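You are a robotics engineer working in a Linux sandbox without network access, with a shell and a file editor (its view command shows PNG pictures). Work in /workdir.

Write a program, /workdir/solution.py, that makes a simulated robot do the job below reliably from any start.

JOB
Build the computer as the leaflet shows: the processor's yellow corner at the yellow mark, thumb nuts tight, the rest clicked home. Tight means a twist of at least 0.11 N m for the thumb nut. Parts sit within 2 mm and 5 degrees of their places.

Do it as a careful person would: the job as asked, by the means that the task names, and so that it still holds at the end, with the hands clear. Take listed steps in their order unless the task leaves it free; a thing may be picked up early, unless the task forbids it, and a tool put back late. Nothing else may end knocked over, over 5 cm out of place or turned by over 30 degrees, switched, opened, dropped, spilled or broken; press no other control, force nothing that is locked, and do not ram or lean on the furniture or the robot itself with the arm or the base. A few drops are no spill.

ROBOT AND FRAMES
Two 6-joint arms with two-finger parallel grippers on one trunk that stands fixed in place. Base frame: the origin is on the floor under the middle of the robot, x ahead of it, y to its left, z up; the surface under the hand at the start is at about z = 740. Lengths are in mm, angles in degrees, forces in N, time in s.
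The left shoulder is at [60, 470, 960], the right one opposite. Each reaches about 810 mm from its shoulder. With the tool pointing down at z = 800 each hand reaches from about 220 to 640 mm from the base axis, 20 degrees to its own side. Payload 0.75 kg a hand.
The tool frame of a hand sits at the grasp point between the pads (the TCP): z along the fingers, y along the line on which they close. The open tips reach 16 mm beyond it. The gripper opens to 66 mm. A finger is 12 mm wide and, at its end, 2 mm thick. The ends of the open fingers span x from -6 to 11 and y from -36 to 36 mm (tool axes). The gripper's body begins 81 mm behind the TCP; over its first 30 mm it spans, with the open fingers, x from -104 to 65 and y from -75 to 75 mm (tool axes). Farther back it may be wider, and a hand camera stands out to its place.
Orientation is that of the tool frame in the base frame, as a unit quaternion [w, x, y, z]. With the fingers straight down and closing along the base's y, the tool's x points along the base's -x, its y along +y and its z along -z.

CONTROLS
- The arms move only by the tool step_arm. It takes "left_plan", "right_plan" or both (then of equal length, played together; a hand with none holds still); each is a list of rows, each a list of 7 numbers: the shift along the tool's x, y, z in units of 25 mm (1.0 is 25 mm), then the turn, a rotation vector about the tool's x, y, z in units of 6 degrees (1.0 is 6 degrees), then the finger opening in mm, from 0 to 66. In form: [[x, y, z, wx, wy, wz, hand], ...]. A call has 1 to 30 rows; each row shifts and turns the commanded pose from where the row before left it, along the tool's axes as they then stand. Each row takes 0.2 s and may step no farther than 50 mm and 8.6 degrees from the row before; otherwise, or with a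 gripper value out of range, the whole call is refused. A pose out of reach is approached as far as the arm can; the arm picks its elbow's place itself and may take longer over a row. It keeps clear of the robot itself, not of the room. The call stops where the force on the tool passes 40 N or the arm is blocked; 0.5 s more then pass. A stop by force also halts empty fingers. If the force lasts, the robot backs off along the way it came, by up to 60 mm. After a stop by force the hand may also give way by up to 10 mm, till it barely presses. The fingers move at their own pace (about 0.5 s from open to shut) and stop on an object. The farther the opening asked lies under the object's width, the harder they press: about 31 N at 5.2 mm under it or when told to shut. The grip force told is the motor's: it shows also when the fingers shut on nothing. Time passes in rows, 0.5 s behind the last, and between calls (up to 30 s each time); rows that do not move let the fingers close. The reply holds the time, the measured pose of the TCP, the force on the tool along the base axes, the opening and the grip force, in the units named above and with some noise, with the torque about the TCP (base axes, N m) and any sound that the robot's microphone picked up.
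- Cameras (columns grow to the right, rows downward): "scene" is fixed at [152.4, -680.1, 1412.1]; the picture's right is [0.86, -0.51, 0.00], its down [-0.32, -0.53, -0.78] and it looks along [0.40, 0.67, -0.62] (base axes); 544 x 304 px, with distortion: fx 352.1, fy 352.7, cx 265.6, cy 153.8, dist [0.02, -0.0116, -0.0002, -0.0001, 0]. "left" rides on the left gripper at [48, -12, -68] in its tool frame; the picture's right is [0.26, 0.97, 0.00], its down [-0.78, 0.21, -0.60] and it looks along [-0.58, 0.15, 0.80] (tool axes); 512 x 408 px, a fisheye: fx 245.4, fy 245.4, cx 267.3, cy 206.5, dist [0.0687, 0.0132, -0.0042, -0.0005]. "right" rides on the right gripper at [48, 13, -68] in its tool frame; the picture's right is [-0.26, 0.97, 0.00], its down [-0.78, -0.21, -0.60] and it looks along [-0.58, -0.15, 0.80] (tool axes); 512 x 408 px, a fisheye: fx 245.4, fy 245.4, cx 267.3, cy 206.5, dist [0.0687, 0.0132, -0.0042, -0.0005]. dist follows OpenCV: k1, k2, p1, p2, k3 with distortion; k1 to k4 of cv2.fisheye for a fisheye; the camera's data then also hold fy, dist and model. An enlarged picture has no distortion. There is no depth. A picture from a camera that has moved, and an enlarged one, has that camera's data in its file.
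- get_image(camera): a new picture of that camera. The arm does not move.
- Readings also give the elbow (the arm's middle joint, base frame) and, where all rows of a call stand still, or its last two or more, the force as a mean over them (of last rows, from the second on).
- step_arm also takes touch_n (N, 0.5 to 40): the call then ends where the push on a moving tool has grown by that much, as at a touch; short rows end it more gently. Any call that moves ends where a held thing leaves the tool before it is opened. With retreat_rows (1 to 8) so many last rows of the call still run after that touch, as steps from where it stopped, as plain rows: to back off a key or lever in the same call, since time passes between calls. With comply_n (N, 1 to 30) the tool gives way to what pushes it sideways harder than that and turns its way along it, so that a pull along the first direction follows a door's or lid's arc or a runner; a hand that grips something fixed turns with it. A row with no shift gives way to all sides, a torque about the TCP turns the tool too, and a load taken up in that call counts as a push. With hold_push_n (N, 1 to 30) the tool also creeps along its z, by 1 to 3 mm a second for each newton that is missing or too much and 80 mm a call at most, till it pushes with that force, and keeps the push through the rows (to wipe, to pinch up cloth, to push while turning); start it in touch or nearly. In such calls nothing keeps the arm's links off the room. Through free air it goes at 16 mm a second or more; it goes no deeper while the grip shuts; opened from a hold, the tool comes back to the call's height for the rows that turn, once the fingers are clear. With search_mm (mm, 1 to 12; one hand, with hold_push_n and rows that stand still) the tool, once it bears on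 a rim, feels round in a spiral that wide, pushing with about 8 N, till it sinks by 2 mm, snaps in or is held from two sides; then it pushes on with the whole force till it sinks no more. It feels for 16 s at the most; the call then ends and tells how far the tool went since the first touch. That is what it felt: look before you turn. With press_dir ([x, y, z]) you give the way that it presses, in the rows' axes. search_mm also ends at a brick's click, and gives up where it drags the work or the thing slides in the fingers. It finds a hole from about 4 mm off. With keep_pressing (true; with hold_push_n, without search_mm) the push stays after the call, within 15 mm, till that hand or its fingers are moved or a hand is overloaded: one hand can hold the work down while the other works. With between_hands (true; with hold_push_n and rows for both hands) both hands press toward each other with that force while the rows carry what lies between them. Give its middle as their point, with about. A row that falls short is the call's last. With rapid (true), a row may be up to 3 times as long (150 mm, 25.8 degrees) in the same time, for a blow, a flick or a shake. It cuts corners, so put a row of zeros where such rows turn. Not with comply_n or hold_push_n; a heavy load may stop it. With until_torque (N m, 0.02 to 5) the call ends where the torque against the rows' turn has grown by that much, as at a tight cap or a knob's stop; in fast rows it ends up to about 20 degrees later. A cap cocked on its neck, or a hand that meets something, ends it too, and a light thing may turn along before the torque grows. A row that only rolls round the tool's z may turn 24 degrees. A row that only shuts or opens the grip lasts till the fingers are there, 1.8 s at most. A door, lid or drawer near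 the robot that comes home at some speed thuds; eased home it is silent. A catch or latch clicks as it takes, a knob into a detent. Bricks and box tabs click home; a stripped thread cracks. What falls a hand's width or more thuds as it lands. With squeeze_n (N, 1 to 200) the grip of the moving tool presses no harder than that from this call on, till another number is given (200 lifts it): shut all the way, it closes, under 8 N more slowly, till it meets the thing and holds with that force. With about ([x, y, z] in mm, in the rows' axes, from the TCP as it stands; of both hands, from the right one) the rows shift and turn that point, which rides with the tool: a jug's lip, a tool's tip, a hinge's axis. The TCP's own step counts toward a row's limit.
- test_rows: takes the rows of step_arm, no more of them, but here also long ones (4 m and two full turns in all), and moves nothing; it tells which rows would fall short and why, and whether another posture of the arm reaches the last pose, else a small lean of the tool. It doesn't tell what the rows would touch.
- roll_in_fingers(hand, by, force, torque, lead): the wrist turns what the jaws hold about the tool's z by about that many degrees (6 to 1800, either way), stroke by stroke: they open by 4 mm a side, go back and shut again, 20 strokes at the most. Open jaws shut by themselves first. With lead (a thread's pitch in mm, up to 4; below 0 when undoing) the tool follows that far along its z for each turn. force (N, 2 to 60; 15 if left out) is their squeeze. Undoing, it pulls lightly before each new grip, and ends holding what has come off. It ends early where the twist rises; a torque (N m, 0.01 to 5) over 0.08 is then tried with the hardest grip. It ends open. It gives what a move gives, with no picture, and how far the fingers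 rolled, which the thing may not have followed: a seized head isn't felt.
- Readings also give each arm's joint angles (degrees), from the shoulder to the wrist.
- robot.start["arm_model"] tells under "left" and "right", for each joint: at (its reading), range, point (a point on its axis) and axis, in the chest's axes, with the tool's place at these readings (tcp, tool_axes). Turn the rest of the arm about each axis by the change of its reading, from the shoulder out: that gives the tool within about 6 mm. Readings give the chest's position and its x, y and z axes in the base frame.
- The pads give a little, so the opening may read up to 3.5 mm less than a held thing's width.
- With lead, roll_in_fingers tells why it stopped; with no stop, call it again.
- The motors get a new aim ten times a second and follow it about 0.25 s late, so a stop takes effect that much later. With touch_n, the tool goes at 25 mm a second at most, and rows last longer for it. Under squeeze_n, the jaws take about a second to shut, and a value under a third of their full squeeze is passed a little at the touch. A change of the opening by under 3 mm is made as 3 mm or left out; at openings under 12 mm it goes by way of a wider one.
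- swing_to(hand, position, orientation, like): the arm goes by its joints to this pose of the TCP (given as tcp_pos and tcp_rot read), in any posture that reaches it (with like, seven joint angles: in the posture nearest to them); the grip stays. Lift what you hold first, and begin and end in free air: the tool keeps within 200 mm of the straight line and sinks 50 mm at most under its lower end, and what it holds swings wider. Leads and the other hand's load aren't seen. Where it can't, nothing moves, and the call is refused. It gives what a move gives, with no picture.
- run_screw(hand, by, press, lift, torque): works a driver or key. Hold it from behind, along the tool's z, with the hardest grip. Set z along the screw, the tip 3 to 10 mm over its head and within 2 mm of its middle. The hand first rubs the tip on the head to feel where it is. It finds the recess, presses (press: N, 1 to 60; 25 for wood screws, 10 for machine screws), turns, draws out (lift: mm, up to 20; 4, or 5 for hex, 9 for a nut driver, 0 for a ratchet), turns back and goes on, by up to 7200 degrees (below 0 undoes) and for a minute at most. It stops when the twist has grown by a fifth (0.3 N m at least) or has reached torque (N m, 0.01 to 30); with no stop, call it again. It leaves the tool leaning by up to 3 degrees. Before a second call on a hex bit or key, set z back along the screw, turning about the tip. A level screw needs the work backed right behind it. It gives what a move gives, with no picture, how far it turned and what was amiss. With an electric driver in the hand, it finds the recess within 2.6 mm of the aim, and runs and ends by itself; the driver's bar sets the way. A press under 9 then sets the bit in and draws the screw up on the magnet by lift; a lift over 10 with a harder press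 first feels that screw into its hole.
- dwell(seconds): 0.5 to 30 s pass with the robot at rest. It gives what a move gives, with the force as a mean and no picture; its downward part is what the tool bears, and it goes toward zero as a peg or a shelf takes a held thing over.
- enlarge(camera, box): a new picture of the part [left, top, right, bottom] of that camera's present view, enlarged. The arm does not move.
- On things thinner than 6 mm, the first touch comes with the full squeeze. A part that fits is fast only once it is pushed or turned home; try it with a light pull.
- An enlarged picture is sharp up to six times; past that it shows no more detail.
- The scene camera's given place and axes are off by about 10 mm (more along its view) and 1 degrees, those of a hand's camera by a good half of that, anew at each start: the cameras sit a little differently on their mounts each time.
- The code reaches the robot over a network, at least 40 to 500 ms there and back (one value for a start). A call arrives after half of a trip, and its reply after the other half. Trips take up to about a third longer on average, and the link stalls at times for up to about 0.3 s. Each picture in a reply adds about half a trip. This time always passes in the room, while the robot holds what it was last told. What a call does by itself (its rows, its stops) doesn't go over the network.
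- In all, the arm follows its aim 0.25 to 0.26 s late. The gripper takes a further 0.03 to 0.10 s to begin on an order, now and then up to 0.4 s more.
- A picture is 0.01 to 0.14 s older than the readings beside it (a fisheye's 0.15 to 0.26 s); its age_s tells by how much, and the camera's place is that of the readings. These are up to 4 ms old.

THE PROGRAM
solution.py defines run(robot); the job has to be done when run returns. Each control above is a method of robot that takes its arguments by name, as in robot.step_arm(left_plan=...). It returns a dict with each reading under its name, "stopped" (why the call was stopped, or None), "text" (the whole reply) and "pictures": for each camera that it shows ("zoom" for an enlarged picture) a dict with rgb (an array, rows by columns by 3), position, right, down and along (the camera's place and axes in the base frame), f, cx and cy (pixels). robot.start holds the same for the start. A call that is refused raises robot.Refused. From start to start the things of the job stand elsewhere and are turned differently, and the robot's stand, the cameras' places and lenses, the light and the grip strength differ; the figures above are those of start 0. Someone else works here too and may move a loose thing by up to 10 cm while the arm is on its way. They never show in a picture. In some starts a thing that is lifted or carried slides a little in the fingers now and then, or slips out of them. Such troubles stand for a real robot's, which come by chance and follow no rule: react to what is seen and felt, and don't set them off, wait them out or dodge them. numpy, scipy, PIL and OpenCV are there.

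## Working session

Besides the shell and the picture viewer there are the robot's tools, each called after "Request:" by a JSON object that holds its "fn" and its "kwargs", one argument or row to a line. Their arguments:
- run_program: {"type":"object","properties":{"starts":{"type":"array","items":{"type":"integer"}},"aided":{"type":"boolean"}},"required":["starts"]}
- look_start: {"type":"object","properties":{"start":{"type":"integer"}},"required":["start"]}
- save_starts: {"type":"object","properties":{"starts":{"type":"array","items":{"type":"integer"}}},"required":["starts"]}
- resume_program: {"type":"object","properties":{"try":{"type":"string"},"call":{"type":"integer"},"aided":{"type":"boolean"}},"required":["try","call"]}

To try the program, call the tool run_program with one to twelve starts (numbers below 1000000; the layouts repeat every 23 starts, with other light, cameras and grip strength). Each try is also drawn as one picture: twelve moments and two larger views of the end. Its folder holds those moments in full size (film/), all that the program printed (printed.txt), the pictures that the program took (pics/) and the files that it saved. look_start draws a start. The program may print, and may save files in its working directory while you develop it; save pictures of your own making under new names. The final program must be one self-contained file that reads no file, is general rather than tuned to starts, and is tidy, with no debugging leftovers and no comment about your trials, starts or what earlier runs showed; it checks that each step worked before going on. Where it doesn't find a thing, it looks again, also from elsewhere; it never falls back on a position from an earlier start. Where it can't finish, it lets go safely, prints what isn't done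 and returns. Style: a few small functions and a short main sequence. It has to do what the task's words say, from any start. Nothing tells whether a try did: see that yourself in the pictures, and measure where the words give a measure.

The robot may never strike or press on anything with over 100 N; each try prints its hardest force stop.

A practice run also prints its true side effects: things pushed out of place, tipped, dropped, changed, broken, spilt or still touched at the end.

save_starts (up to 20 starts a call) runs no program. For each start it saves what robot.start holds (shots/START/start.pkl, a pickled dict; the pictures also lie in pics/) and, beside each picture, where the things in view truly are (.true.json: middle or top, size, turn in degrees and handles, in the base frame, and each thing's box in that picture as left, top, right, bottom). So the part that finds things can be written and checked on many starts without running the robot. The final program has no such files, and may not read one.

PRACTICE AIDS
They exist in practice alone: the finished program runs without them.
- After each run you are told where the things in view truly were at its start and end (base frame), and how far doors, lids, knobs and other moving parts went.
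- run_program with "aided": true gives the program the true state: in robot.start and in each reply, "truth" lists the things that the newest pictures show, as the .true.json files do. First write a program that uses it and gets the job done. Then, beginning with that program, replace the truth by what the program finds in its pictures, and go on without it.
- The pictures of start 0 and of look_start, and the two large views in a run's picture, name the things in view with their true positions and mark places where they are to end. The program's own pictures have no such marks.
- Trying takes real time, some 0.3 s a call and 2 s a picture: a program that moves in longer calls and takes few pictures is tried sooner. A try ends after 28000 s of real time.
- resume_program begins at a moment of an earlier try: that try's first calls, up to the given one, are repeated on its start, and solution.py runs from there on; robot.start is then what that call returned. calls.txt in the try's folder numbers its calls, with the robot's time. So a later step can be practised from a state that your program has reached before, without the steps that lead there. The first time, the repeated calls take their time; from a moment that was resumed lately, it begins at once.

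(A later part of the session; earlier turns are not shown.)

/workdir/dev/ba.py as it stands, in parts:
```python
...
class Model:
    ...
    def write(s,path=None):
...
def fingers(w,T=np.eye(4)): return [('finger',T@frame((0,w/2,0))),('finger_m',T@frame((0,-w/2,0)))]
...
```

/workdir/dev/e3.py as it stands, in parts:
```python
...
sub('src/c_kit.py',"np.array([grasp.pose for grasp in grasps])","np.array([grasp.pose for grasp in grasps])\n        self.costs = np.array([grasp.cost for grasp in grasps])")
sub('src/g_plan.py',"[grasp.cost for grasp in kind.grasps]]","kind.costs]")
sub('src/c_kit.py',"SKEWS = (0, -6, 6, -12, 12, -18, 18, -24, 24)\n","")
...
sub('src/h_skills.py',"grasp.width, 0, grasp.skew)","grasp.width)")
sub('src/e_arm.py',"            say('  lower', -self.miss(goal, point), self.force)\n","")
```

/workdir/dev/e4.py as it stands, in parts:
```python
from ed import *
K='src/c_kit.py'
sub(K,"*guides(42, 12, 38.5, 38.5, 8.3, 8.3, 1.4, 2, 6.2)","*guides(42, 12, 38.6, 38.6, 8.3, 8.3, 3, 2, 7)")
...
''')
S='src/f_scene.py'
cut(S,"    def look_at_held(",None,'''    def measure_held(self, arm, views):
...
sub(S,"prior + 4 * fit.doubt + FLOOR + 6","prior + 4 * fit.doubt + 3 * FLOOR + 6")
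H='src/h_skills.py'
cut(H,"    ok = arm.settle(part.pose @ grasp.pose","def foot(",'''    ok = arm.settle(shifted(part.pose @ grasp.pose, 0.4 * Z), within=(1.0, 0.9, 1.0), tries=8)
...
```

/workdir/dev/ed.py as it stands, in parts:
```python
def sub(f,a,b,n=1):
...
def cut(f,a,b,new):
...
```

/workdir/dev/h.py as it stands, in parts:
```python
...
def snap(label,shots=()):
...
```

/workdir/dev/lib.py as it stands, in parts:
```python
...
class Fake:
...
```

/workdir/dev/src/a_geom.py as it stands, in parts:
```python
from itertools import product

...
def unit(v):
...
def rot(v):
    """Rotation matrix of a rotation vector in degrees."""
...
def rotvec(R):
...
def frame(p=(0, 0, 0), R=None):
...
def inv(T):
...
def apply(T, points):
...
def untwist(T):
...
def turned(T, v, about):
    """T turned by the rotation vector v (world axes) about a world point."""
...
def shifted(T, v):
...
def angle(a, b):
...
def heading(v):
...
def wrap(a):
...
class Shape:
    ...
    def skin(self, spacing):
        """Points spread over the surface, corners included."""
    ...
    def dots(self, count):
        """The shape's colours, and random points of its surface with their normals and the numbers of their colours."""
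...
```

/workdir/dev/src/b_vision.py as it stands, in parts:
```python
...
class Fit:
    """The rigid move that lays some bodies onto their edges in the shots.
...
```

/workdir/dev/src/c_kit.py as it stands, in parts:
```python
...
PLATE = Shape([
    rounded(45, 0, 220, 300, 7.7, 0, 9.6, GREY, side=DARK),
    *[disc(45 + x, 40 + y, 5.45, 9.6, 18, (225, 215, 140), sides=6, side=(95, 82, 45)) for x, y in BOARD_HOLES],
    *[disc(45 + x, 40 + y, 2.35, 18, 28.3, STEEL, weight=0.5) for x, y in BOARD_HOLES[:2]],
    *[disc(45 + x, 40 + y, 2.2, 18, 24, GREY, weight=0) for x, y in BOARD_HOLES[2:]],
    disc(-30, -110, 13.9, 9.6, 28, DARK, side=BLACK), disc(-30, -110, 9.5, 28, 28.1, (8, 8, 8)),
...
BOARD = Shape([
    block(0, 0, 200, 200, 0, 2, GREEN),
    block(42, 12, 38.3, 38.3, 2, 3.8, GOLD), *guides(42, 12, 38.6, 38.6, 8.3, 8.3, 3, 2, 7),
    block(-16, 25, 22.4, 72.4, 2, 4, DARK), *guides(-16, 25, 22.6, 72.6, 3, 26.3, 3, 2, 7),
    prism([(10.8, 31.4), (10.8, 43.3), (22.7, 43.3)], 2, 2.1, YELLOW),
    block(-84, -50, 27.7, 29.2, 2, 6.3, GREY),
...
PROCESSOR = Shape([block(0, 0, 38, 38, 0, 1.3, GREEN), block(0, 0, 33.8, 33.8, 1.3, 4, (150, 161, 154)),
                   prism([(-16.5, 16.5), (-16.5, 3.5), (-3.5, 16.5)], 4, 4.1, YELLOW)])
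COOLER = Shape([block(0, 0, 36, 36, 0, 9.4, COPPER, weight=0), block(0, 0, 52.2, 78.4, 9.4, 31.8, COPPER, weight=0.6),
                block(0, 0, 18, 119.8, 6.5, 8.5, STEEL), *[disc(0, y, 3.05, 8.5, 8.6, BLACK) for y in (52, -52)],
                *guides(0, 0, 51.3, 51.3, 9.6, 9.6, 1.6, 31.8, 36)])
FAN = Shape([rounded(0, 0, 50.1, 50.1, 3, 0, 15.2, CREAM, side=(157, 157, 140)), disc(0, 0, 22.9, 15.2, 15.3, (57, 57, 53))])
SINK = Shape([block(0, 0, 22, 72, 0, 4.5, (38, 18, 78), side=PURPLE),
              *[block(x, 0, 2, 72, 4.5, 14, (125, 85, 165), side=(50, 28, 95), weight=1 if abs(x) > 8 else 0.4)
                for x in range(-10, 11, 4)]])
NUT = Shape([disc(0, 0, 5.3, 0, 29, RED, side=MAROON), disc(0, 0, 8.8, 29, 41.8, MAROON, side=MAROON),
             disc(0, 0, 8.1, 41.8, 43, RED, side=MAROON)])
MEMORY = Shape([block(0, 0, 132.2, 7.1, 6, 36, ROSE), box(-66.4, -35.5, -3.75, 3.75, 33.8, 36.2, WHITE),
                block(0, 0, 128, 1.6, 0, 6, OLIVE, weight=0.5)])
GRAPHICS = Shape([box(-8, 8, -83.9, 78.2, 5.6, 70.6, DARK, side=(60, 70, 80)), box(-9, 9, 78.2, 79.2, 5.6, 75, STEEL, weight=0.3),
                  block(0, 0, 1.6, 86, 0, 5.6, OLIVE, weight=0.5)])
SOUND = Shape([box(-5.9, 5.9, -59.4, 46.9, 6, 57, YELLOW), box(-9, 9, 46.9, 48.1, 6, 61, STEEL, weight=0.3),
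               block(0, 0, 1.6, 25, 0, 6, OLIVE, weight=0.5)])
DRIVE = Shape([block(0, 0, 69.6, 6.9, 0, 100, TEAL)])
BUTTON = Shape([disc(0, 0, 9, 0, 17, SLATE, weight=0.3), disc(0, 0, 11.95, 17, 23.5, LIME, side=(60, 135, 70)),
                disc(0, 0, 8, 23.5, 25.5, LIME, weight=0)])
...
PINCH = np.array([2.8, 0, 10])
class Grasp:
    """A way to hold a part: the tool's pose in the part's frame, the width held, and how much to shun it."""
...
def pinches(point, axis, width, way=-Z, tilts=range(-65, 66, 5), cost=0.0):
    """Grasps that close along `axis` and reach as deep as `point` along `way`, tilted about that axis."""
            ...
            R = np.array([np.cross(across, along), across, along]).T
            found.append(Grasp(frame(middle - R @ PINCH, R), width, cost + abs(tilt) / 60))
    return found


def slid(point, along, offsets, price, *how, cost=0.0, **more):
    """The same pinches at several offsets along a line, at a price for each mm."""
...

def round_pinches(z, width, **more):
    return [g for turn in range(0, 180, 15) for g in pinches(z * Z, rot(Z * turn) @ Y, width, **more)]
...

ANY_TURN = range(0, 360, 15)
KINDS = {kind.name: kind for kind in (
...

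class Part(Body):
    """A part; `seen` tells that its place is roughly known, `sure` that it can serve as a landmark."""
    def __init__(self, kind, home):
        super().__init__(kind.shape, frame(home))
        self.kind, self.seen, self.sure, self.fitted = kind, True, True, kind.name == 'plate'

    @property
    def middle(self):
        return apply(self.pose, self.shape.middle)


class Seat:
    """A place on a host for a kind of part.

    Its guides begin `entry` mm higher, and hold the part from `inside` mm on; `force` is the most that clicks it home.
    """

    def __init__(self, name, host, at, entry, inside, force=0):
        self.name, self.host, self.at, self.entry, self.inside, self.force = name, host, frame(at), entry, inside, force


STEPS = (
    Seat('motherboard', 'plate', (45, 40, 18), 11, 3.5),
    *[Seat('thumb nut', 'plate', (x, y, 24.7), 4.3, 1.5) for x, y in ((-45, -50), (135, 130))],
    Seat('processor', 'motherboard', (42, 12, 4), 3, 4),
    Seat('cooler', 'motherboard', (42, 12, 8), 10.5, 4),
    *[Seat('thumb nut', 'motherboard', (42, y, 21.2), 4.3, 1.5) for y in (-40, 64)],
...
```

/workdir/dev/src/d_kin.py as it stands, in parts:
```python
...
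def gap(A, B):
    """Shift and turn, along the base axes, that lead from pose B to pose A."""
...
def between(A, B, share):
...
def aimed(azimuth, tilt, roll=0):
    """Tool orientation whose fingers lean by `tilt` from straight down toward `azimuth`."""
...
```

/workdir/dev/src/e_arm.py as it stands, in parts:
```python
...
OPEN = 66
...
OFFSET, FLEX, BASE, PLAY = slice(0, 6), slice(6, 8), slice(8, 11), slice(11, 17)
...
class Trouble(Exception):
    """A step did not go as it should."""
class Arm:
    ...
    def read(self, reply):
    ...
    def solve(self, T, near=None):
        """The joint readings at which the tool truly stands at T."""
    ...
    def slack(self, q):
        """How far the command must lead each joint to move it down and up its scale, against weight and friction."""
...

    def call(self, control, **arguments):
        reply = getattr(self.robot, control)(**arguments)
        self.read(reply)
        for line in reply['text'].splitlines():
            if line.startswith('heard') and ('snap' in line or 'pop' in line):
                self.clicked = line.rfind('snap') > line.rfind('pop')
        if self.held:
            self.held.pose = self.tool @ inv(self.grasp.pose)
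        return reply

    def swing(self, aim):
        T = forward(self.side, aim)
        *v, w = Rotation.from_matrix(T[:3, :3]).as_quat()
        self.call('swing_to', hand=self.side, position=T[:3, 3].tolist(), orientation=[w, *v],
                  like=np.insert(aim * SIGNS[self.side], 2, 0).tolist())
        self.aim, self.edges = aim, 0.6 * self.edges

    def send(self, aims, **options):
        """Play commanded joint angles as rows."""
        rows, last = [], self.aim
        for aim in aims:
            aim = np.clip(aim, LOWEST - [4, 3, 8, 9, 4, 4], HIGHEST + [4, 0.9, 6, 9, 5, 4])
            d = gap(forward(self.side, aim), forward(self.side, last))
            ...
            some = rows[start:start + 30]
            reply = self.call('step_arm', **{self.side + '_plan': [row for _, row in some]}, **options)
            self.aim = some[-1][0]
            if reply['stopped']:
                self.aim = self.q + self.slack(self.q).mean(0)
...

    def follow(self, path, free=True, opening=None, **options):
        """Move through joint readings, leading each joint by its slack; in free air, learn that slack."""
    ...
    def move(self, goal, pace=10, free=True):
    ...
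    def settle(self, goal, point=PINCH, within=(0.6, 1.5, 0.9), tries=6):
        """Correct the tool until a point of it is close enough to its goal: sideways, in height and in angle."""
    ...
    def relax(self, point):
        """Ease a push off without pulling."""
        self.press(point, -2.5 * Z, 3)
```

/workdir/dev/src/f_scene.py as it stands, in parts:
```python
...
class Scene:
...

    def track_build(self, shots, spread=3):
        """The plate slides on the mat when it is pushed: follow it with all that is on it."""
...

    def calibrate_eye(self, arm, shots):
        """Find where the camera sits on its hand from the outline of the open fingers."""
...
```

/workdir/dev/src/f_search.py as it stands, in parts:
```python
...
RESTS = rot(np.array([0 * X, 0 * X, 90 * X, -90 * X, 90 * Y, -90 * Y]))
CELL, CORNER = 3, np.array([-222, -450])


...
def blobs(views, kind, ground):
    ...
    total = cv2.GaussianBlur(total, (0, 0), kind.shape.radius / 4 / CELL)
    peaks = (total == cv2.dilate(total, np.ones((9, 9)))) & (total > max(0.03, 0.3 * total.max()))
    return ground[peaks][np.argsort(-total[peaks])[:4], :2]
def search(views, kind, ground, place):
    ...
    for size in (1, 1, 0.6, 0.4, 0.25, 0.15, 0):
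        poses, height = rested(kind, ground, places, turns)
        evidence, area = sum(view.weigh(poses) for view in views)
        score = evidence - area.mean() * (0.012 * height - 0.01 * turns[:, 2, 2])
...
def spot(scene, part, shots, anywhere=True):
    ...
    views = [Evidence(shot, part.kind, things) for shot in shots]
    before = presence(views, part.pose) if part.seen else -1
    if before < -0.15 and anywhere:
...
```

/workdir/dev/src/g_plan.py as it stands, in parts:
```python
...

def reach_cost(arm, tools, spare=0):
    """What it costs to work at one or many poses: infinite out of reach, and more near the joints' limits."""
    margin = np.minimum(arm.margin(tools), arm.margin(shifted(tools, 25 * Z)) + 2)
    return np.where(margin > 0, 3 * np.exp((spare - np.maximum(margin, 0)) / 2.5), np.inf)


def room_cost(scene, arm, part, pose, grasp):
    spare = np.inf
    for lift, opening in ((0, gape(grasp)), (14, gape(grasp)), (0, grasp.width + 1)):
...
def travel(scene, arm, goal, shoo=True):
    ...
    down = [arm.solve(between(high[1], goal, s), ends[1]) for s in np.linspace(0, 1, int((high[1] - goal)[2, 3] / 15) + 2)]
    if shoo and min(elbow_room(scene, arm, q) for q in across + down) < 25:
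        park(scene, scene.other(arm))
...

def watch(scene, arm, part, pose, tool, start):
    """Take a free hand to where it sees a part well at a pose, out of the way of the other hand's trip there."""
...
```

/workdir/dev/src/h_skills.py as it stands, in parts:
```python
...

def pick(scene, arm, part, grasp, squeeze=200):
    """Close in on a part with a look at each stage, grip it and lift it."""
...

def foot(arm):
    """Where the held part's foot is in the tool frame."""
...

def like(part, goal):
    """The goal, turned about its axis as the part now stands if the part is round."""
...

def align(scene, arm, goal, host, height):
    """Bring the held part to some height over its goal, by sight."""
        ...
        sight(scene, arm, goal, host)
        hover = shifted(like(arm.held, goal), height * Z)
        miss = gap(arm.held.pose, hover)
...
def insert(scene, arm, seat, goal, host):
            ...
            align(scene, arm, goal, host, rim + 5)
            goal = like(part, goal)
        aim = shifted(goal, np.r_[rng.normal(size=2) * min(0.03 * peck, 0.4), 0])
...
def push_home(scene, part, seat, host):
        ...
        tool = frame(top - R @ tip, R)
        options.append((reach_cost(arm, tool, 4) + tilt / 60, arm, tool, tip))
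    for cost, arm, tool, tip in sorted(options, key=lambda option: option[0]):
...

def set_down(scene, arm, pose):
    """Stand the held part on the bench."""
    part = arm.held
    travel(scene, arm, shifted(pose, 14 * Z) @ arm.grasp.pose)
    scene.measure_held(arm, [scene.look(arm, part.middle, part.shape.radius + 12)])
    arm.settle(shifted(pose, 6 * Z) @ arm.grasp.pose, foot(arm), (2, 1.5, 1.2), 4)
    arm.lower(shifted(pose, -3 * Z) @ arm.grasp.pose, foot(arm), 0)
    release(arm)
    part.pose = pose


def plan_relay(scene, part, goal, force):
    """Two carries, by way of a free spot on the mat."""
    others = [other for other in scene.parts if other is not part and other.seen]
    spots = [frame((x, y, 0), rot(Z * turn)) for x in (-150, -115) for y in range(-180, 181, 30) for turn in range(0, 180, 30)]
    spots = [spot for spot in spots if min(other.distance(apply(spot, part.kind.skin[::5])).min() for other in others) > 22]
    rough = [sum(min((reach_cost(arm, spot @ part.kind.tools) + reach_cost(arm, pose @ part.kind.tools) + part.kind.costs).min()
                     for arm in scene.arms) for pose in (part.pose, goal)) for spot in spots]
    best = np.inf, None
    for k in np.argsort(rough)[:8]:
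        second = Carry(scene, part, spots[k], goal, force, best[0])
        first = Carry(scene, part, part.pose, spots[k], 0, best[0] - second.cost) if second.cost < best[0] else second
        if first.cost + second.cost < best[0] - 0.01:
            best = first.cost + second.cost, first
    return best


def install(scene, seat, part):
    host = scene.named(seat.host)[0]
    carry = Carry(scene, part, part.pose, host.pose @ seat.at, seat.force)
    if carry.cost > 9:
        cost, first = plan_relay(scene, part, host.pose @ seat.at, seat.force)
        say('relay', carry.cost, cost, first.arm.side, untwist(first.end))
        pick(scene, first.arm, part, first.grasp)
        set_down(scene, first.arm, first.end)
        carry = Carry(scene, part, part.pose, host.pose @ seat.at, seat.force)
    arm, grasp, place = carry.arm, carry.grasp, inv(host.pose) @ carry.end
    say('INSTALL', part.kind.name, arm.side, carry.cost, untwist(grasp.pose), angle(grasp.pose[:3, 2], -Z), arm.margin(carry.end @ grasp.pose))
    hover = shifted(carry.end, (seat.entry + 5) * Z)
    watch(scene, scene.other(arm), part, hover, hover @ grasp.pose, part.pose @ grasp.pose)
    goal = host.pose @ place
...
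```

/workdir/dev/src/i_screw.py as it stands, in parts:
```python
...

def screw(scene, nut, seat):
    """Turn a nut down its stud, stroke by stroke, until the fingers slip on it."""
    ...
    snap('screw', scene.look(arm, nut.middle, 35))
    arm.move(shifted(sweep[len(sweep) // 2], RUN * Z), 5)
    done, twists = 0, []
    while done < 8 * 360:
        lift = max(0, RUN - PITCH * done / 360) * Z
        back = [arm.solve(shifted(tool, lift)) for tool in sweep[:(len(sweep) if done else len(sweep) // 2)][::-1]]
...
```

```bash
cd /workdir/dev; cat > p1.py <<'E'
from ed import *
sub('src/a_geom.py','from itertools import product','from itertools import permutations, product')
# ---- kit
sub('src/c_kit.py',"width, cost + abs(tilt) / 60))","width, cost))")
cut('src/c_kit.py','def round_pinches','ANY_TURN = ','''def round_pinches(point, width, tilts=range(-90, 91, 10)):
    return [g for turn in range(0, 180, 15) for g in pinches(np.array(point), rot(Z * turn) @ Y, width, tilts=tilts)]


class Kind:
    """A kind of part: its shape, where the kit keeps it, how it can be held, and the turns that leave it alike.

    `rest` is how it may be put down on the mat, if at all.
    """

    def __init__(self, name, shape, homes, grasps, turns=(0,), rest=None, weight=0.3):
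        self.name, self.shape, self.homes, self.grasps, self.turns = name, shape, homes, grasps, turns
        self.rest, self.weight = rest, weight
        self.tools, self.costs = np.array([grasp.pose for grasp in grasps]), np.array([grasp.cost for grasp in grasps])
        self.top = shape.high[(shape.low[:, :2] <= 1.5).all(1) & (shape.high[:, :2] >= -1.5).all(1), 2].max()
        self.palette, *self.dots = shape.dots(300)
        self.hull = shape.skin(shape.radius / 3)
        self.skin = shape.skin(max(5, shape.radius / 8))

    def alike(self, pose):
        return np.array([pose @ frame(R=rot(Z * turn)) for turn in self.turns])


''')
cut('src/c_kit.py','ANY_TURN = ','class Part(Body)','''ANY_TURN, UPRIGHT, LYING = range(0, 360, 15), frame(), frame((-20, 0, 5.3), rot(84 * Y))
KINDS = {kind.name: kind for kind in (
    Kind('plate', PLATE, [(0, 0, 0)], round_pinches((-30, -110, 15), 27.8, range(-40, 41, 20))
         + [g for y in (-92, -126) for g in slid((95, y, 19), X, range(-30, 31, 15), 0, Y, 15.6, tilts=range(-50, 51, 10))]),
    Kind('motherboard', BOARD, [(50, 290, 12)], slid((12, 88.1, 8), X, (0, -10), 0.02, Y, 23.8), weight=2.5),
    Kind('processor', PROCESSOR, [(-115, 210, 10)],
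         [g for a, b in ((X, Y), (Y, X)) for g in slid((0, 0, 0.5), a, (0, -4, 4), 0.1, b, 38)], rest=UPRIGHT),
    Kind('cooler', COOLER, [(-115, 330, 0)], slid((0, 0, 18), Y, (0, -10, 10, -20, 20), 0.05, X, 52.2), (0, 180), UPRIGHT),
    Kind('thumb nut', NUT, [(-120, y, 0) for y in (135, 83, 31, -21)], round_pinches((0, 0, 30.5), 17.5), ANY_TURN, LYING),
    Kind('fan', FAN, [(-120, -90, 0)],
         [g for a, b in ((X, Y), (Y, X)) for g in slid((0, 0, 5.5), a, (0, -7, 7), 0.05, b, 50)], (0, 90, 180, 270), UPRIGHT),
    Kind('heat sink', SINK, [(-135, -185, 0)], slid((0, 0, 6), Y, (0, -12, 12, -24, 24), 0.03, X, 22), (0, 180), UPRIGHT),
    Kind('memory stick', MEMORY, [(90, -195, 2), (90, -240, 2)],
         [g for z in (19, 24) for g in slid((0, 0, z), X, range(-45, 46, 15), 0.04, Y, 7.1, cost=z / 30 - 0.6)]),
    Kind('sound card', SOUND, [(-85, -315, 2)], slid((0, -5, 36), Y, range(-30, 31, 15), 0.03, X, 11.8)),
    Kind('graphics card', GRAPHICS, [(-20, -315, 2)], slid((0, 0, 48), Y, range(-45, 46, 15), 0.03, X, 16)),
    Kind('power button', BUTTON, [(-140, -290, 0)], round_pinches((0, 0, 18), 24), ANY_TURN, UPRIGHT),
    Kind('drive', DRIVE, [(110, -300, 0), (110, -360, 0)], slid((0, 0, 78), X, (0, -15, 15), 0.03, Y, 6.9)))}


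''')
sub('src/c_kit.py','''        return apply(self.pose, self.shape.middle)
''','''        return apply(self.pose, self.shape.middle)

    def level(self):
        """Roll a round part that lies on its side till its y is level, as its grasps need that."""
        axis = self.pose[:3, 2]
        if self.kind.turns is ANY_TURN and axis[2] < 0.9:
            y = unit(np.cross(Z, axis))
            self.pose = frame(self.pose[:3, 3], np.array([np.cross(y, axis), y, axis]).T)

    def like(self, goal):
        """Of the poses that are like the goal, the one nearest to the part's."""
        turn = rotvec(inv(goal) @ self.pose)[2]
        if self.kind.turns is not ANY_TURN:
            turn = min(self.kind.turns, key=lambda option: abs(wrap(option - turn)))
        return goal @ frame(R=rot(Z * turn))
''')
sub('src/c_kit.py','''        self.kind, self.seen, self.sure, self.fitted = kind, True, True, kind.name == 'plate'
''','''        self.kind, self.seen, self.sure, self.fitted = kind, True, True, kind.name == 'plate'
        self.rested, self.clicked = self.pose, False
''')
# ---- arm
cut('src/e_arm.py','    def call(self','    def swing','''    def call(self, control, **arguments):
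        """Work a control, and take in the readings, the sound of a catch, and the loss of a held part."""
        try:
            reply = getattr(self.robot, control)(**arguments)
        except self.robot.Refused as refusal:
            raise Trouble('the %s arm refused: %s' % (self.side, refusal))
        self.read(reply)
        for line in reply['text'].splitlines():
            if line.startswith('heard') and ('snap' in line or 'pop' in line):
                self.clicked = line.rfind('snap') > line.rfind('pop')
        if reply['stopped']:
            self.aim = self.q + self.slack(self.q).mean(0)
        if self.held and (self.width < 0.6 * self.grasp.width - 2 or 'left the tool' in str(reply['stopped'])):
            part, self.held = self.held, None
            part.pose = part.rested
            raise Trouble('the %s slipped out of the fingers' % part.kind.name)
        if self.held:
            self.held.pose = self.tool @ inv(self.grasp.pose)
        if reply['stopped']:
            raise Trouble('the %s arm stopped: %s' % (self.side, reply['stopped']))

''')
cut('src/e_arm.py',"            reply = self.call('step_arm'","    def follow",'''            self.aim, before = some[-1][0], self.aim
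            self.call('step_arm', **{self.side + '_plan': [row for _, row in some]}, **options)

''')
sub('src/e_arm.py',"            self.aim, before = some[-1][0], self.aim\n","            self.aim = some[-1][0]\n")
sub('src/e_arm.py','''        self.press(point, -2.5 * Z, 3)
''','''        self.press(point, -2.5 * Z, 3)

    def haul(self, goal):
        """Drag what the fingers hold to a pose, with a pull that grows while it stays behind."""
        start, pull = self.tool, np.zeros(3)
        length = np.hypot(*self.miss(goal, PINCH)[:2])
        for _ in range(50):
            left = np.hypot(*self.miss(goal, PINCH)[:2])
            if left < 3 or np.linalg.norm(pull) > 25:
                break
            ahead = between(start, goal, np.clip(1 - (left - 9) / length, 0.1, 1))
            q = self.solve(ahead, self.q)
            self.send([q + self.slack(q).mean(0) + self.bear(PINCH, pull, q)] * 2)
            pull += 0.13 * self.miss(ahead, PINCH) * [1, 1, 0]
            say('haul', gap(goal, self.tool), pull, self.force, self.width)
        self.press(PINCH, np.zeros(3))
''')
# ---- scene
cut('src/f_scene.py','    def track_build','    def calibrate_eye','''    def build(self):
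        return [part for part in self.parts if part.fitted]

    def goal(self, seat):
        return self.named(seat.host)[0].pose @ seat.at

    def track_build(self, arm, spread=3):
        """The plate slides on the mat when it is pushed: follow it with all that is on it."""
        build, shots = self.build(), self.pictures(arm)
        self.locate(arm, shots, self.marks(build))
        others = self.hands() + [body for body in self.things() if body not in build]
        fit = Fit(shots, build, others, frame(build[0].middle), spread * np.array([1, 1, 0.01, 0.005, 0.005, 0.4]))
        for part in build if fit.good else ():
            part.pose = fit.move @ part.pose
        say('build', fit.score, fit.change, untwist(build[0].pose)); snap('build', shots)
        return fit.good

''')
# ---- search
sub('src/f_search.py',"CELL, CORNER = 3, np.array([-222, -450])\n","CELL, CORNER, TABLE = 3, np.array([-222, -450]), np.array([(-214, -414), (176, 414)])\nABSENT = -0.15\n")
sub('src/f_search.py',"    peaks = (total ==","    total *= ((ground[..., :2] > TABLE[0]) & (ground[..., :2] < TABLE[1])).all(-1)\n    peaks = (total ==")
sub('src/f_search.py',"        poses, height = rested(kind, ground, places, turns)\n","        places = np.clip(places, *TABLE)\n        poses, height = rested(kind, ground, places, turns)\n")
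cut('src/f_search.py','    before = presence(views',None,'''    say('spot', part.kind.name, part.seen and presence(views, part.pose))
    if part.seen and presence(views, part.pose) > ABSENT:
        return True
    part.sure = False
    if anywhere:
        ground = relief(things)
        found = [search(views, part.kind, ground, place) for place in blobs(views, part.kind, ground)]
        pose = max(found, key=lambda option: option[0])[1] if found else part.pose
        if found and presence(views, pose) > 0.02:
            part.pose, part.seen = pose, True
            part.level()
            say('found', presence(views, pose), part.middle, part.pose[:3, 2])
            return True
    return False
''')
# ---- planning
cut('src/g_plan.py','def reach_cost','def room_cost','''def reach_cost(arm, tools, spare=0):
    """What it costs to work at one or many poses: infinite out of reach, more near the joints' limits or leaning."""
    margin = np.minimum(arm.margin(tools), arm.margin(shifted(tools, 25 * Z)) + 2)
    lean = np.arccos(np.clip(-tools[..., 2, 2], -1, 1))
    return np.where(margin > 0, 3 * np.exp((spare - np.maximum(margin, 0)) / 2.5) + 0.25 * lean * (1 + lean ** 2), np.inf)


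''')
sub('src/g_plan.py',"    if shoo and min(","    if shoo and not scene.other(arm).held and min(")
cut('src/g_plan.py','def watch(',None,'''def vantage(scene, arm, part, pose, dislike, trip=()):
    """The cost and pose of a hand's best view of a part at a pose, clear of the other arm's joint angles in `trip`."""
    points, point = apply(pose, part.kind.skin[::max(1, len(part.kind.skin) // 60)]), apply(pose, part.shape.middle)
    other, options = scene.other(arm), []
    for azimuth, tilt, roll, distance in product(range(-180, 180, 15), (12, 25, 38, 50, 60), (0, 180), (170, 220, 280, 340)):
        tool = viewpoint(arm, point, azimuth, tilt, roll, distance + part.shape.radius / 2)
        if arm.margin(tool) > 4:
            q = arm.solve(tool)
            options.append((distance / 400 + dislike(azimuth, tilt) + np.abs(q - arm.q).max() / 400, tool, q))
    best = np.inf, None
    for cost, tool, q in sorted(options, key=lambda option: option[0]):
        if cost < best[0] and all(elbow_room(scene, arm, q, at) > 35 for at in trip) and headroom(scene, arm, tool) > 28:
            cost += 3 * (1 - visible(scene, (tool @ arm.eye)[:3, 3], points, other, trip[0] if trip else other.q, [part]))
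            best = min(best, (cost, tool), key=lambda option: option[0])
    return best


def approach(scene, part, dislike):
    """Take the hand that can see a part best to where it does."""
    views = [(*vantage(scene, arm, part, part.pose, dislike), arm) for arm in scene.arms]
    _, tool, arm = min(views, key=lambda view: view[0])
    if tool is None:
        raise Trouble('no camera gets a view of the %s' % part.kind.name)
    arm.opening = OPEN
    travel(scene, arm, tool)
    return arm


def watch(scene, arm, part, pose, tool, start):
    """Take a free hand to where it sees a part well at a pose, out of the way of the other hand's trip there."""
    other, closing = scene.other(arm), heading(tool[:3, 1])
    trip = [other.solve(tool), other.solve(start), *np.linspace(*(other.solve(shifted(T, 60 * Z)) for T in (tool, start)), 5)]
    _, post = vantage(scene, arm, part, pose, lambda azimuth, tilt: np.sin(np.radians(azimuth - closing)) ** 2 + abs(tilt - 48) / 40, trip)
    if post is not None:
        arm.opening = OPEN
        travel(scene, arm, post)
        scene.track_build(arm)
        snap('post', scene.look(arm, apply(pose, part.shape.middle), part.shape.radius + 25))


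class Rooms:
    """What the lack of room round a part costs for each grasp, worked out only once."""

    def __init__(self, scene, part):
        self.scene, self.part, self.known = scene, part, {}

    def __call__(self, a, pose, g):
        grasp = self.part.kind.grasps[g]
        key = a, ((pose @ grasp.pose).round(1) + 0.0).tobytes()
        if key not in self.known:
            self.known[key] = room_cost(self.scene, self.scene.arms[a], self.part, pose, grasp)
        return self.known[key]


def cheapest(tables, extra, limit=15):
    """The least cost in each of some tables, and its index; `extra` adds to an index's cost, and is slow to ask."""
    rows, asked = np.array(tables).reshape(len(tables), -1), set()
    while True:
        fresh = set(rows.argmin(1)[rows.min(1) < limit]) - asked
        if not fresh:
            return np.where(rows.min(1) < limit, rows.min(1), np.inf), np.array(np.unravel_index(rows.argmin(1), np.shape(tables[0]))).T
        for k in fresh:
            rows[:, k] += extra(*np.unravel_index(k, np.shape(tables[0])))
        asked |= fresh


class Carry:
    """The best hand and grasp for taking a part from one pose to another, or to one that is like it."""

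    def __init__(self, scene, part, start, goal, force=0, limit=15):
        kind, rooms, ends = part.kind, Rooms(scene, part), part.kind.alike(goal)
        costs = np.array([[reach_cost(arm, end @ kind.tools, force / 10) for end in ends] for arm in scene.arms])
        costs += [[reach_cost(arm, start @ kind.tools) + kind.costs] for arm in scene.arms]
        costs += np.abs(wrap(np.array(kind.turns)))[:, None] / 900
        (self.cost,), ((a, e, g),) = cheapest(
            [costs], lambda a, e, g: rooms(a, start, g) + (rooms(a, start, g) < limit and rooms(a, ends[e], g)), limit)
        self.arm, self.grasp, self.end = scene.arms[a], kind.grasps[g], ends[e]


def plan_relay(scene, part, goal, force, limit):
    """The first of two carries by way of a free spot on the mat, if they cost less than the limit."""
    kind, others = part.kind, [other for other in scene.parts if other is not part and other.seen]
    spots = [frame((x, y, 0), rot(Z * turn)) @ kind.rest
             for x in (-145, -115) for y in range(-180, 211, 30) for turn in range(0, 360, 30)]
    spots = [spot for spot in spots if apply(spot, kind.hull)[:, 0].min() > -174
             and min(other.distance(apply(spot, kind.hull)).min() for other in others) > 15
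             and scene.bench.distance(apply(spot, kind.hull) * [1, 1, 0] + 6 * Z).min() > 5]
    ends = [[np.min([reach_cost(arm, end @ kind.tools) for end in kind.alike(pose)[::1 if pose is goal else 99]], 0) + kind.costs
             for pose in (part.pose, goal)] for arm in scene.arms]
    rough = [np.min([reach_cost(arm, spot @ kind.tools) + end for arm, end in zip(scene.arms, ends)], (0, 2)).sum() for spot in spots]
    best = None
    for k in np.argsort(rough)[:12]:
        second = Carry(scene, part, spots[k], goal, force, limit)
        first = Carry(scene, part, part.pose, spots[k], 0, limit - second.cost) if second.cost < limit else second
        if first.cost + second.cost < limit:
            limit, best = first.cost + second.cost, first
    return best
''')
# ---- skills
sub('src/h_skills.py','''def pick(scene''','''def take_stock(scene, shots):
    """Check which parts are where the kit keeps them, and search the shots for the others."""
    for part in scene.parts[1:]:
        part.seen = spot(scene, part, shots, anywhere=False)
    for part in scene.parts[1:]:
        if not part.seen:
            spot(scene, part, shots)


def study(scene, part):
    """Measure a part from two sides, starting from a rough idea of its place; tells whether it is there."""
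    shots, rays = [], []
    for _ in range(4):
        arm = approach(scene, part, lambda azimuth, tilt: abs(tilt - 30) / 60
                       + sum(max(0, 2 - angle(ray, aimed(azimuth, tilt)[:, 2]) / 25) for ray in rays))
        before = part.middle
        shots += scene.look(arm, part.middle, part.shape.radius + 15)
        snap('study', shots[-2:])
        if not spot(scene, part, shots):
            return False
        rays = rays * bool(np.linalg.norm(part.middle - before) < 15) + [unit(part.middle - shots[-1].pose[:3, 3])]
        for spread in ([4, 4, 4, 8, 8, 8], [1.5, 1.5, 1.5, 3, 3, 3]):
            fit = scene.fit(part, shots[-4:], np.array(spread) * np.repeat([1, min(1, 45 / part.shape.radius)], 3))
            part.pose = fit.move @ part.pose if fit.good else part.pose
        part.level()
        say('study', fit.score, part.middle, part.pose[:3, 2], heading(part.pose[:3, 0]))
        if len(rays) > 1 and fit.score > 0.55:
            return True
    return fit.good


def find(scene, part):
    """Find a loose part where it was last seen, or else anywhere on the bench."""
    if part.seen and study(scene, part):
        return
    part.seen = False
    if not (spot(scene, part, survey(scene)) and study(scene, part)):
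        part.seen = False
        raise Trouble('the %s is not to be seen' % part.kind.name)


def pick(scene''')
cut('src/h_skills.py','def pick(scene','def foot(','''def close_in(scene, arm, part, grasp):
    """Bring the open fingers round a part, with a look at each stage."""
    arm.opening = gape(grasp)
    travel(scene, arm, shifted(part.pose @ grasp.pose, 45 * Z))
    for height, spread in ((20, [3, 3, 0.5, 0.7, 0.7, 3]), (0, [1, 1, 0.3, 0.3, 0.3, 1])):
        shots = scene.look(arm, part.middle, part.shape.radius, without=[part])
        fit, _ = scene.measure(part, shots, np.diag(spread) ** 2)
        say('pick look', fit.score, fit.change); snap('pick', shots)
        if fit.score < 0.45 or (height and not spot(scene, part, shots[:1], anywhere=False)):
            part.sure = False
            raise Trouble('the %s is not where it was' % part.kind.name)
        arm.move(shifted(part.pose @ grasp.pose, height * Z), 6)


def grab(arm, tool, width):
    ok = arm.settle(shifted(tool, 0.4 * Z), within=(1.0, 0.9, 1.0), tries=8)
    say('at grasp', ok, gap(arm.tool, tool))
    arm.grip(0)
    say('gripped', arm.width, gap(arm.tool, tool), arm.force)
    if not width - 4.5 < arm.width < width + 1.5:
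        raise Trouble('the fingers did not close as they should')


def pick(scene, arm, part, grasp):
    """Grip a part, lift it and see how it sits in the fingers."""
    close_in(scene, arm, part, grasp)
    part.rested, part.sure = part.pose, False
    grab(arm, part.pose @ grasp.pose, grasp.width)
    arm.held, arm.grasp = part, Grasp(grasp.pose, grasp.width)
    arm.grasp.pose = inv(part.pose) @ arm.tool
    arm.move(shifted(arm.tool, 25 * Z), 5)
    ok = scene.measure_held(arm, [scene.look(arm, part.middle, part.shape.radius)])
    say('lifted', ok, arm.width, gap(arm.grasp.pose @ frame(PINCH), grasp.pose @ frame(PINCH)), arm.force)


''')
cut('src/h_skills.py','def like(','def align','')
sub('src/h_skills.py',"like(arm.held, goal)","arm.held.like(goal)")
sub('src/h_skills.py',"            goal = like(part, goal)","            goal = part.like(goal)")
sub('src/h_skills.py',"reach_cost(arm, tool, 4) + tilt / 60","reach_cost(arm, tool, 4) + tilt / 120")
cut('src/h_skills.py','def set_down',None,'''def set_down(scene, arm, pose):
    """Put the held part down on the bench."""
    part = arm.held
    travel(scene, arm, shifted(pose, 14 * Z) @ arm.grasp.pose)
    scene.measure_held(arm, [scene.look(arm, part.middle, part.shape.radius + 12)])
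    arm.settle(shifted(pose, 6 * Z) @ arm.grasp.pose, foot(arm), (2, 1.5, 1.2), 4)
    arm.lower(shifted(pose, -3 * Z) @ arm.grasp.pose, foot(arm), 0)
    release(arm)
    part.pose = pose
    part.level()


def plan_carry(scene, seat, part):
    """The carry that takes a part to its seat, after a change of hands or grasp if that is needed."""
    carry = Carry(scene, part, part.pose, scene.goal(seat), seat.force)
    if carry.cost > 4 and part.kind.rest is not None:
        first = plan_relay(scene, part, scene.goal(seat), seat.force, min(carry.cost - 1.5, 15))
        if first:
            say('relay', carry.cost, first.cost, first.arm.side, untwist(first.end))
            pick(scene, first.arm, part, first.grasp)
            set_down(scene, first.arm, first.end)
            find(scene, part)
            carry = Carry(scene, part, part.pose, scene.goal(seat), seat.force)
    if carry.cost == np.inf:
        part.sure = False
        raise Trouble('no hand can take the %s to its place' % part.kind.name)
    return carry


def install(scene, seat, part):
    """Fetch a part and put it into its seat, while the other hand's camera watches."""
    host, carry = scene.named(seat.host)[0], plan_carry(scene, seat, part)
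    arm, watcher, grasp, place = carry.arm, scene.other(carry.arm), carry.grasp, inv(host.pose) @ carry.end
    say('INSTALL', part.kind.name, arm.side, carry.cost, untwist(grasp.pose), angle(grasp.pose[:3, 2], -Z), arm.margin(carry.end @ grasp.pose))
    hover = shifted(carry.end, (seat.entry + 5) * Z)
    watch(scene, watcher, part, hover, hover @ grasp.pose, part.pose @ grasp.pose)
    post = watcher.q
    pick(scene, arm, part, grasp)
    travel(scene, arm, shifted(host.pose @ place, (seat.entry + 14) * Z) @ arm.grasp.pose)
    if np.abs(watcher.q - post).max() > 5:
        watch(scene, watcher, part, hover, hover @ grasp.pose, arm.tool)
    insert(scene, arm, seat, host.pose @ place, host)
    part.clicked = arm.clicked
    release(arm)
    part.pose = part.like(scene.goal(seat))
    good = inspect(scene, arm, part, host)
    say('DONE', part.kind.name, good, arm.clicked, gap(part.pose, part.like(scene.goal(seat))))
    if not good and not part.clicked:
        raise Trouble('the %s is not to be seen in its place' % part.kind.name)
''')
cut('src/i_screw.py','    done, twists = 0, []',None,'''    done, twists, tight = 0, [], False
    while done < 9 * 360 and not tight:
        lift = max(0, RUN - PITCH * done / 360) * Z
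        back = [arm.solve(shifted(tool, lift)) for tool in sweep[:(len(sweep) if done else len(sweep) // 2)][::-1]]
        arm.follow(back + back[-1:], opening=32)
        miss = arm.miss(shifted(sweep[0], lift), PINCH)
        if done < 360:
            arm.settle(shifted(sweep[0], lift), within=(1, 1.5, 2))
        arm.follow([arm.solve(shifted(tool, lift - Z)) for tool in sweep + sweep[-1:]], False, opening=0)
        done += STRIDE * (len(sweep) - 1)
        twists.append(arm.moment[2])
        say(done, miss, arm.miss(shifted(sweep[-1], lift), PINCH), arm.moment, arm.force, arm.width)
        if arm.width < 10:
            raise Trouble('the thumb nut is not on its stud')
        tight = done > 6.3 * 360 and min(twists[-2:]) > np.median(twists[:len(twists) // 2]) + 0.06
    arm.grip(32)
    arm.move(shifted(arm.tool, 30 * Z), 6)
    return arm, tight
''')
open('/workdir/dev/src/j_drag.py','w').write('''

# ---------------------------------------------------------------- drawing the plate within reach

RUB_RADIUS = 130
RIM = PLATE.solids[0].points[::2] * [1, 1, 0] + 6.5 * Z
RIM = np.vstack([np.linspace(a, b, 30) for a in RIM for b in RIM if 0 < np.abs(a - b)[:2].min() + 1 < 1.1 < 100 < np.abs(a - b).max()])


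def plate_poses(scene, limit):
    """The poses within a distance from its first place to which the plate can slide without meeting anything."""
    plate, things = scene.parts[0], [scene.bench] + [part for part in scene.parts if part.seen and not part.fitted]
    poses = [turned(frame((x, y, 0)), Z * turn, PLATE.middle + [x, y, 0]) for turn in (0, -6, 6, 12, 18)
             for x in range(-48, 1, 8) for y in range(-30, 100, 10) if np.hypot(x, y) <= limit]
    return [pose for pose in poses if all(thing.distance(apply(between(plate.pose, pose, share), RIM)).min() > 6.2
                                          for share in (1, 0.6) for thing in things)]


def handle_costs(scene, pose):
    """What it costs to draw the plate to a pose with each hand and grasp: the pull has to turn it as wanted."""
    plate = scene.parts[0]
    shift, turn = apply(pose, PLATE.middle) - plate.middle, np.radians(gap(pose, plate.pose)[5])
    levers = (plate.pose @ plate.kind.tools @ [*PINCH, 1])[:, :3] - plate.middle
    way = np.hypot(np.linalg.norm(shift), RUB_RADIUS * turn) + 1e-6
    awry = (RUB_RADIUS ** 2 * turn - np.cross(levers, shift)[:, 2]) / way
    return np.array([(reach_cost(arm, plate.pose @ plate.kind.tools) + reach_cost(arm, pose @ plate.kind.tools)) / 2
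                     + (awry / 40) ** 2 + np.linalg.norm(shift) / 150 + abs(turn) * 2 for arm in scene.arms])


def prospects(scene, steps, poses):
    """What some steps will cost with the plate at each of some poses."""
    plate, before, total = scene.parts[0], {}, 0
    for seat in steps:
        part = next(part for part in scene.named(seat.name) if not part.fitted and part not in before)
        kind, rooms, ends = part.kind, Rooms(scene, part), part.kind.alike(scene.goal(seat))
        fetch = np.array([[reach_cost(arm, part.pose @ kind.tools)] for arm in scene.arms])
        fetch = np.minimum(fetch, 5 if kind.rest is None else 1.5) + kind.costs
        if kind.turns is ANY_TURN:
            ends, fetch = ends[:1], 0
        tools = ends[:, None] @ kind.tools
        tables = [fetch + np.array([reach_cost(arm, pose @ inv(plate.pose) @ tools.reshape(-1, 4, 4), seat.force / 10)
                                    .reshape(len(ends), -1) for arm in scene.arms]) for pose in poses]
        costs = np.minimum(cheapest(tables, lambda a, e, g: rooms(a, ends[e], g), 9)[0], 9)
        total = total + costs + np.maximum(costs - 3, 0)
        before[part], part.pose = part.pose, ends[0]
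    for part, pose in before.items():
        part.pose = pose
    return total


def plan_drag(scene, steps, limit):
    """The hand, grasp and new pose of the plate that make some steps easiest, if the gain is worth a drag."""
    plate, poses = scene.parts[0], plate_poses(scene, limit)
    rooms = Rooms(scene, plate)
    costs, how = cheapest([handle_costs(scene, pose) for pose in poses], lambda a, g: rooms(a, plate.pose, g), 4)
    poses, how, costs = np.array(poses)[costs < 4], how[costs < 4], costs[costs < 4]
    now, *then = prospects(scene, steps, [plate.pose, *poses])
    astray = np.linalg.norm(plate.middle - PLATE.middle) > limit + 6
    if len(poses) and (astray or min(then + costs) < now - 1):
        best = np.argmin(then + costs)
        say('DRAG', now, then[best], costs[best], apply(poses[best], PLATE.middle) - PLATE.middle, rotvec(poses[best])[2], how[best][0], apply(plate.kind.tools[how[best][1]], PINCH))
        return scene.arms[how[best][0]], plate.kind.grasps[how[best][1]], poses[best]


def drag(scene, arm, grasp, pose):
    """Draw the plate over the mat, and see where it has got to."""
    plate, build = scene.parts[0], scene.build()
    arm.opening = gape(grasp)
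    travel(scene, arm, shifted(plate.pose @ grasp.pose, 35 * Z))
    snap('handle', scene.look(arm, apply(plate.pose @ grasp.pose, PINCH), 50, close=build))
    arm.move(plate.pose @ grasp.pose, 6)
    grab(arm, plate.pose @ grasp.pose, grasp.width)
    start = arm.tool
    try:
        arm.haul(pose @ inv(plate.pose) @ start)
    finally:
        *shift, _ = apply(arm.tool, PINCH) - apply(start, PINCH)
        for part in build:
            part.pose = shifted(turned(part.pose, gap(arm.tool, start)[5] * Z, apply(start, PINCH)), [*shift, 0])
    arm.grip(gape(grasp))
    arm.move(shifted(arm.tool, 35 * Z), 6)
    for spread in (10, 2):
        scene.track_build(approach(scene, plate, lambda azimuth, tilt: tilt / 60) if spread > 2 else arm, spread)


def bring_within_reach(scene, steps, limit):
    for _ in range(3):
        plan = plan_drag(scene, steps, limit)
        if not plan:
            return
        try:
            drag(scene, *plan)
        except Trouble as trouble:
            recover(scene, trouble)
''')
open('/workdir/dev/src/k_main.py','w').write('''

# ---------------------------------------------------------------- the job

def recover(scene, trouble):
    """Put back what a hand still holds, and draw the open hands clear."""
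    print('Trouble: %s.' % trouble); say('TROUBLE', trouble); snap('trouble')
    for arm in scene.arms:
        for _ in range(3):
            try:
                arm.swing(arm.q + arm.slack(arm.q).mean(0))
                if arm.held:
                    arm.move(shifted(arm.tool, 30 * Z), 5)
                    set_down(scene, arm, arm.held.rested)
                elif arm.tool[2, 3] < 120:
                    arm.grip(arm.width + 11 if arm.opening == 0 and arm.width > 2 else arm.opening)
                    arm.move(shifted(arm.tool, 40 * Z), 5)
                break
            except Trouble:
                continue


def choose(scene, steps):
    """Of the parts that fit the first of these steps, the one that leaves the easiest ones for the later steps."""
    seats = [seat for seat in steps if seat.name == steps[0].name]
    parts = [part for part in scene.named(steps[0].name) if not part.fitted]
    costs = {(seat, part): min(Carry(scene, part, part.pose, scene.goal(seat), seat.force, 6).cost, 6) if part.seen else 9
             for seat in seats for part in parts if len(parts) > 1}
    return min(permutations(parts), key=lambda order: sum(
        costs.get(pair, 0) * (1.1 if pair[0] is steps[0] else 1) for pair in zip(seats, order)))[0]


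def misfit(part, goal):
    """How far a part's foot is beside and above a goal, and how far the corners are off for its lean."""
    goal = part.like(goal)
    *aside, height = gap(part.pose, goal)[:3]
    return np.hypot(*aside), height, np.linalg.norm(gap(part.pose, goal)[3:])


def in_seat(scene, seat, part):
    """Whether a part is in its seat, but for a last push or turn."""
    aside, height, lean = misfit(part, scene.goal(seat))
    if seat.force or part.kind.name == 'thumb nut':
        return part.clicked or (aside < 2.5 and height < seat.inside + 1 and lean < 8)
    return aside < 2 and height < 1.6 and lean < 3.5


def secure(scene, seat, part):
    """Tighten a part or click it home, and check that it is."""
    host, goal = scene.named(seat.host)[0], part.like(scene.goal(seat))
    if part.kind.name == 'thumb nut':
        goal = shifted(goal, -RUN * Z)
        arm, tight = screw(scene, part, goal, np.clip(misfit(part, goal)[1] + 1.5, 0, RUN))
        part.pose = goal
        seen = inspect(scene, arm, part, host)
        say('screwed', tight, seen, misfit(part, goal))
        if not (seen and misfit(part, goal)[1] < (2.5 if tight else 1)):
            raise Trouble('the thumb nut is not down')
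    elif seat.force and not part.clicked and not push_home(scene, part, seat, host):
        raise Trouble('the %s does not click' % part.kind.name)
    part.pose, part.sure, part.fitted = goal, True, True


def do_step(scene, steps):
    """Do the first of these steps; after any trouble, look afresh and go on from what is there."""
    seat, part = steps[0], choose(scene, steps)
    for _ in range(6):
        try:
            if not part.sure:
                find(scene, part)
            if not in_seat(scene, seat, part):
                install(scene, seat, part)
            if not in_seat(scene, seat, part):
                raise Trouble('the %s does not sit right' % seat.name)
            secure(scene, seat, part)
            return True
        except Trouble as trouble:
            recover(scene, trouble)
    return False
''')
sub('src/i_screw.py','def screw(scene, nut, seat):','def screw(scene, nut, seat, height):')
sub('src/i_screw.py','len(sweep) // 2], RUN * Z), 5)','len(sweep) // 2], height * Z), 5)')
sub('src/i_screw.py','max(0, RUN - PITCH','max(0, height - PITCH')
sub('src/i_screw.py','while done < 9 * 360 and','while done < (height / PITCH + 3) * 360 and')
sub('src/i_screw.py','done > 6.3 * 360 and min(twists[-2:]) > np.median(twists[:len(twists) // 2]) + 0.06','done > (height / PITCH + 0.4) * 360 and min(twists[-2:]) > np.median(twists[:len(twists) // 2 + 1]) + 0.06')
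sub('src/j_drag.py','''    for spread in (10, 2):
        scene.track_build(approach(scene, plate, lambda azimuth, tilt: tilt / 60) if spread > 2 else arm, spread)
''','''    arm = approach(scene, plate, lambda azimuth, tilt: tilt / 60)
    for spread in (10, 2):
        scene.track_build(arm, spread)
''')
E
python p1.py && cat > t43.py <<'E'
exec(open('lib.py').read())
def say(*a): print('    ',*[round(float(x),2) if isinstance(x,(float,np.floating)) else x for x in a])
for off in eval(sys.argv[1]):
    sc=Scene(Fake(29)); print(off)
    for a in sc.arms: a.errors[BASE]-=[*off,0]
    for k,seat in enumerate(STEPS):
        if k in (1,9):
          for _ in range(2):
            t=time.time(); plan=plan_drag(sc,STEPS[1:9] if k==1 else STEPS[9:],100 if k==1 else 38); print('   drag plan %.0fs'%(time.time()-t))
            if not plan: break
            M=plan[2]@inv(sc.parts[0].pose)
            for p in sc.build(): p.pose=M@p.pose
        t=time.time(); p=choose(sc,STEPS[k:]); goal=sc.goal(seat)
        b=Carry(sc,p,p.pose,goal,seat.force)
        if b.cost<np.inf:
            c,a,g,e=b.cost,b.arm,b.grasp,b.end; T=e@g.pose
            print('  %-14s %.1f %-5s tilt %.0f az %.0f cam %s off %s margin %.1f room %.1f'%(seat.name,c,a.side,angle(T[:3,2],-Z),heading(T[:3,2]),'up' if T[2,0]>0 else 'dn',apply(g.pose,PINCH).round(0),a.margin(T),room(sc,a,T,gape(g),{p:e})),'%.1fs'%(time.time()-t))
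        if b.cost>4 and p.kind.rest is not None:
            f=plan_relay(sc,p,goal,seat.force,min(b.cost-1.5,15)); print('  ',seat.name,'relay',f and (f.arm.side,f.cost,untwist(f.end),Carry(sc,p,f.end,goal,seat.force).cost),'%.1fs'%(time.time()-t))
        elif b.cost==np.inf: print('  ',seat.name,'NONE')
        p.pose=goal; p.fitted=True
E
python t43.py '[(0,0),(50,0),(50,-50)]' > /tmp/a.txt 2>&1 & python t43.py '[(0,100),(0,-100),(0,50),(0,-50)]' > /tmp/b.txt 2>&1; wait; cat /tmp/a.txt /tmp/b.txt
```

```text
(0, 0)
  motherboard    0.2 left  tilt 15 az 0 cam dn off [12. 88. 14.] margin 11.0 room 5.5 0.0s
     DRAG 10.68 4.97 0.56 [-16.  60.   0.] 0.0 1 [  80.   -126.     25.41]
   drag plan 6s
   drag plan 6s
  thumb nut      0.1 right tilt 10 az 45 cam dn off [ 0.  0. 36.] margin 16.9 room 5.5 1.7s
  thumb nut      0.2 left  tilt 20 az -45 cam dn off [ 0.  0. 37.] margin 14.6 room 5.7 0.8s
  processor      1.2 left  tilt 20 az 0 cam up off [0. 0. 7.] margin 9.0 room 2.5 1.1s
  cooler         0.4 left  tilt 30 az -90 cam up off [ 0.  0. 25.] margin 9.3 room 5.5 0.0s
  thumb nut      0.4 left  tilt 30 az -45 cam dn off [ 0.  0. 37.] margin 15.3 room 5.6 0.4s
  thumb nut      0.1 left  tilt 10 az -45 cam dn off [ 0.  0. 36.] margin 14.7 room 5.5 0.1s
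   heat sink relay ('right', np.float64(0.01798664989458281), array([-145.,    0.,    0.,    0.,    0.,    0.]), np.float64(1.1003877777398332)) 13.4s
  fan            0.6 left  tilt 35 az -90 cam up off [ 0.  0. 12.] margin 12.3 room 5.5 0.1s
     DRAG 8.9 2.22 0.77 [ -8. -30.   0.] 0.0 1 [  65.   -126.     25.41]
   drag plan 4s
   drag plan 3s
  memory stick   0.5 right tilt 30 az 0 cam up off [ 0.  0. 26.] margin 13.4 room 3.3 0.3s
  memory stick   0.6 right tilt 20 az 0 cam dn off [ 0.  0. 30.] margin 11.6 room 2.9 0.2s
  sound card     0.3 right tilt 20 az 90 cam up off [ 0. -5. 42.] margin 11.8 room 5.5 0.0s
  graphics card  0.3 right tilt 25 az 90 cam up off [ 0.  0. 55.] margin 13.6 room 5.5 0.0s
  power button   0.3 right tilt 0 az 0 cam dn off [ 0.  0. 23.] margin 26.9 room 3.6 1.2s
  drive          0.2 right tilt 15 az 0 cam dn off [ 0.  0. 84.] margin 14.1 room 5.5 0.1s
  drive          0.1 right tilt 10 az 0 cam dn off [ 0.  0. 84.] margin 15.4 room 5.5 0.0s
(50, 0)
  motherboard    0.4 left  tilt 30 az 0 cam up off [12. 88. 15.] margin 10.2 room 5.5 0.0s
     DRAG 50.55 7.96 1.64 [-16.  50.   0.] 6.0 1 [  95.   -126.     26.04]
   drag plan 4s
   drag plan 5s
  thumb nut      0.2 right tilt 10 az 21 cam up off [ 0.  0. 36.] margin 10.2 room 5.5 1.2s
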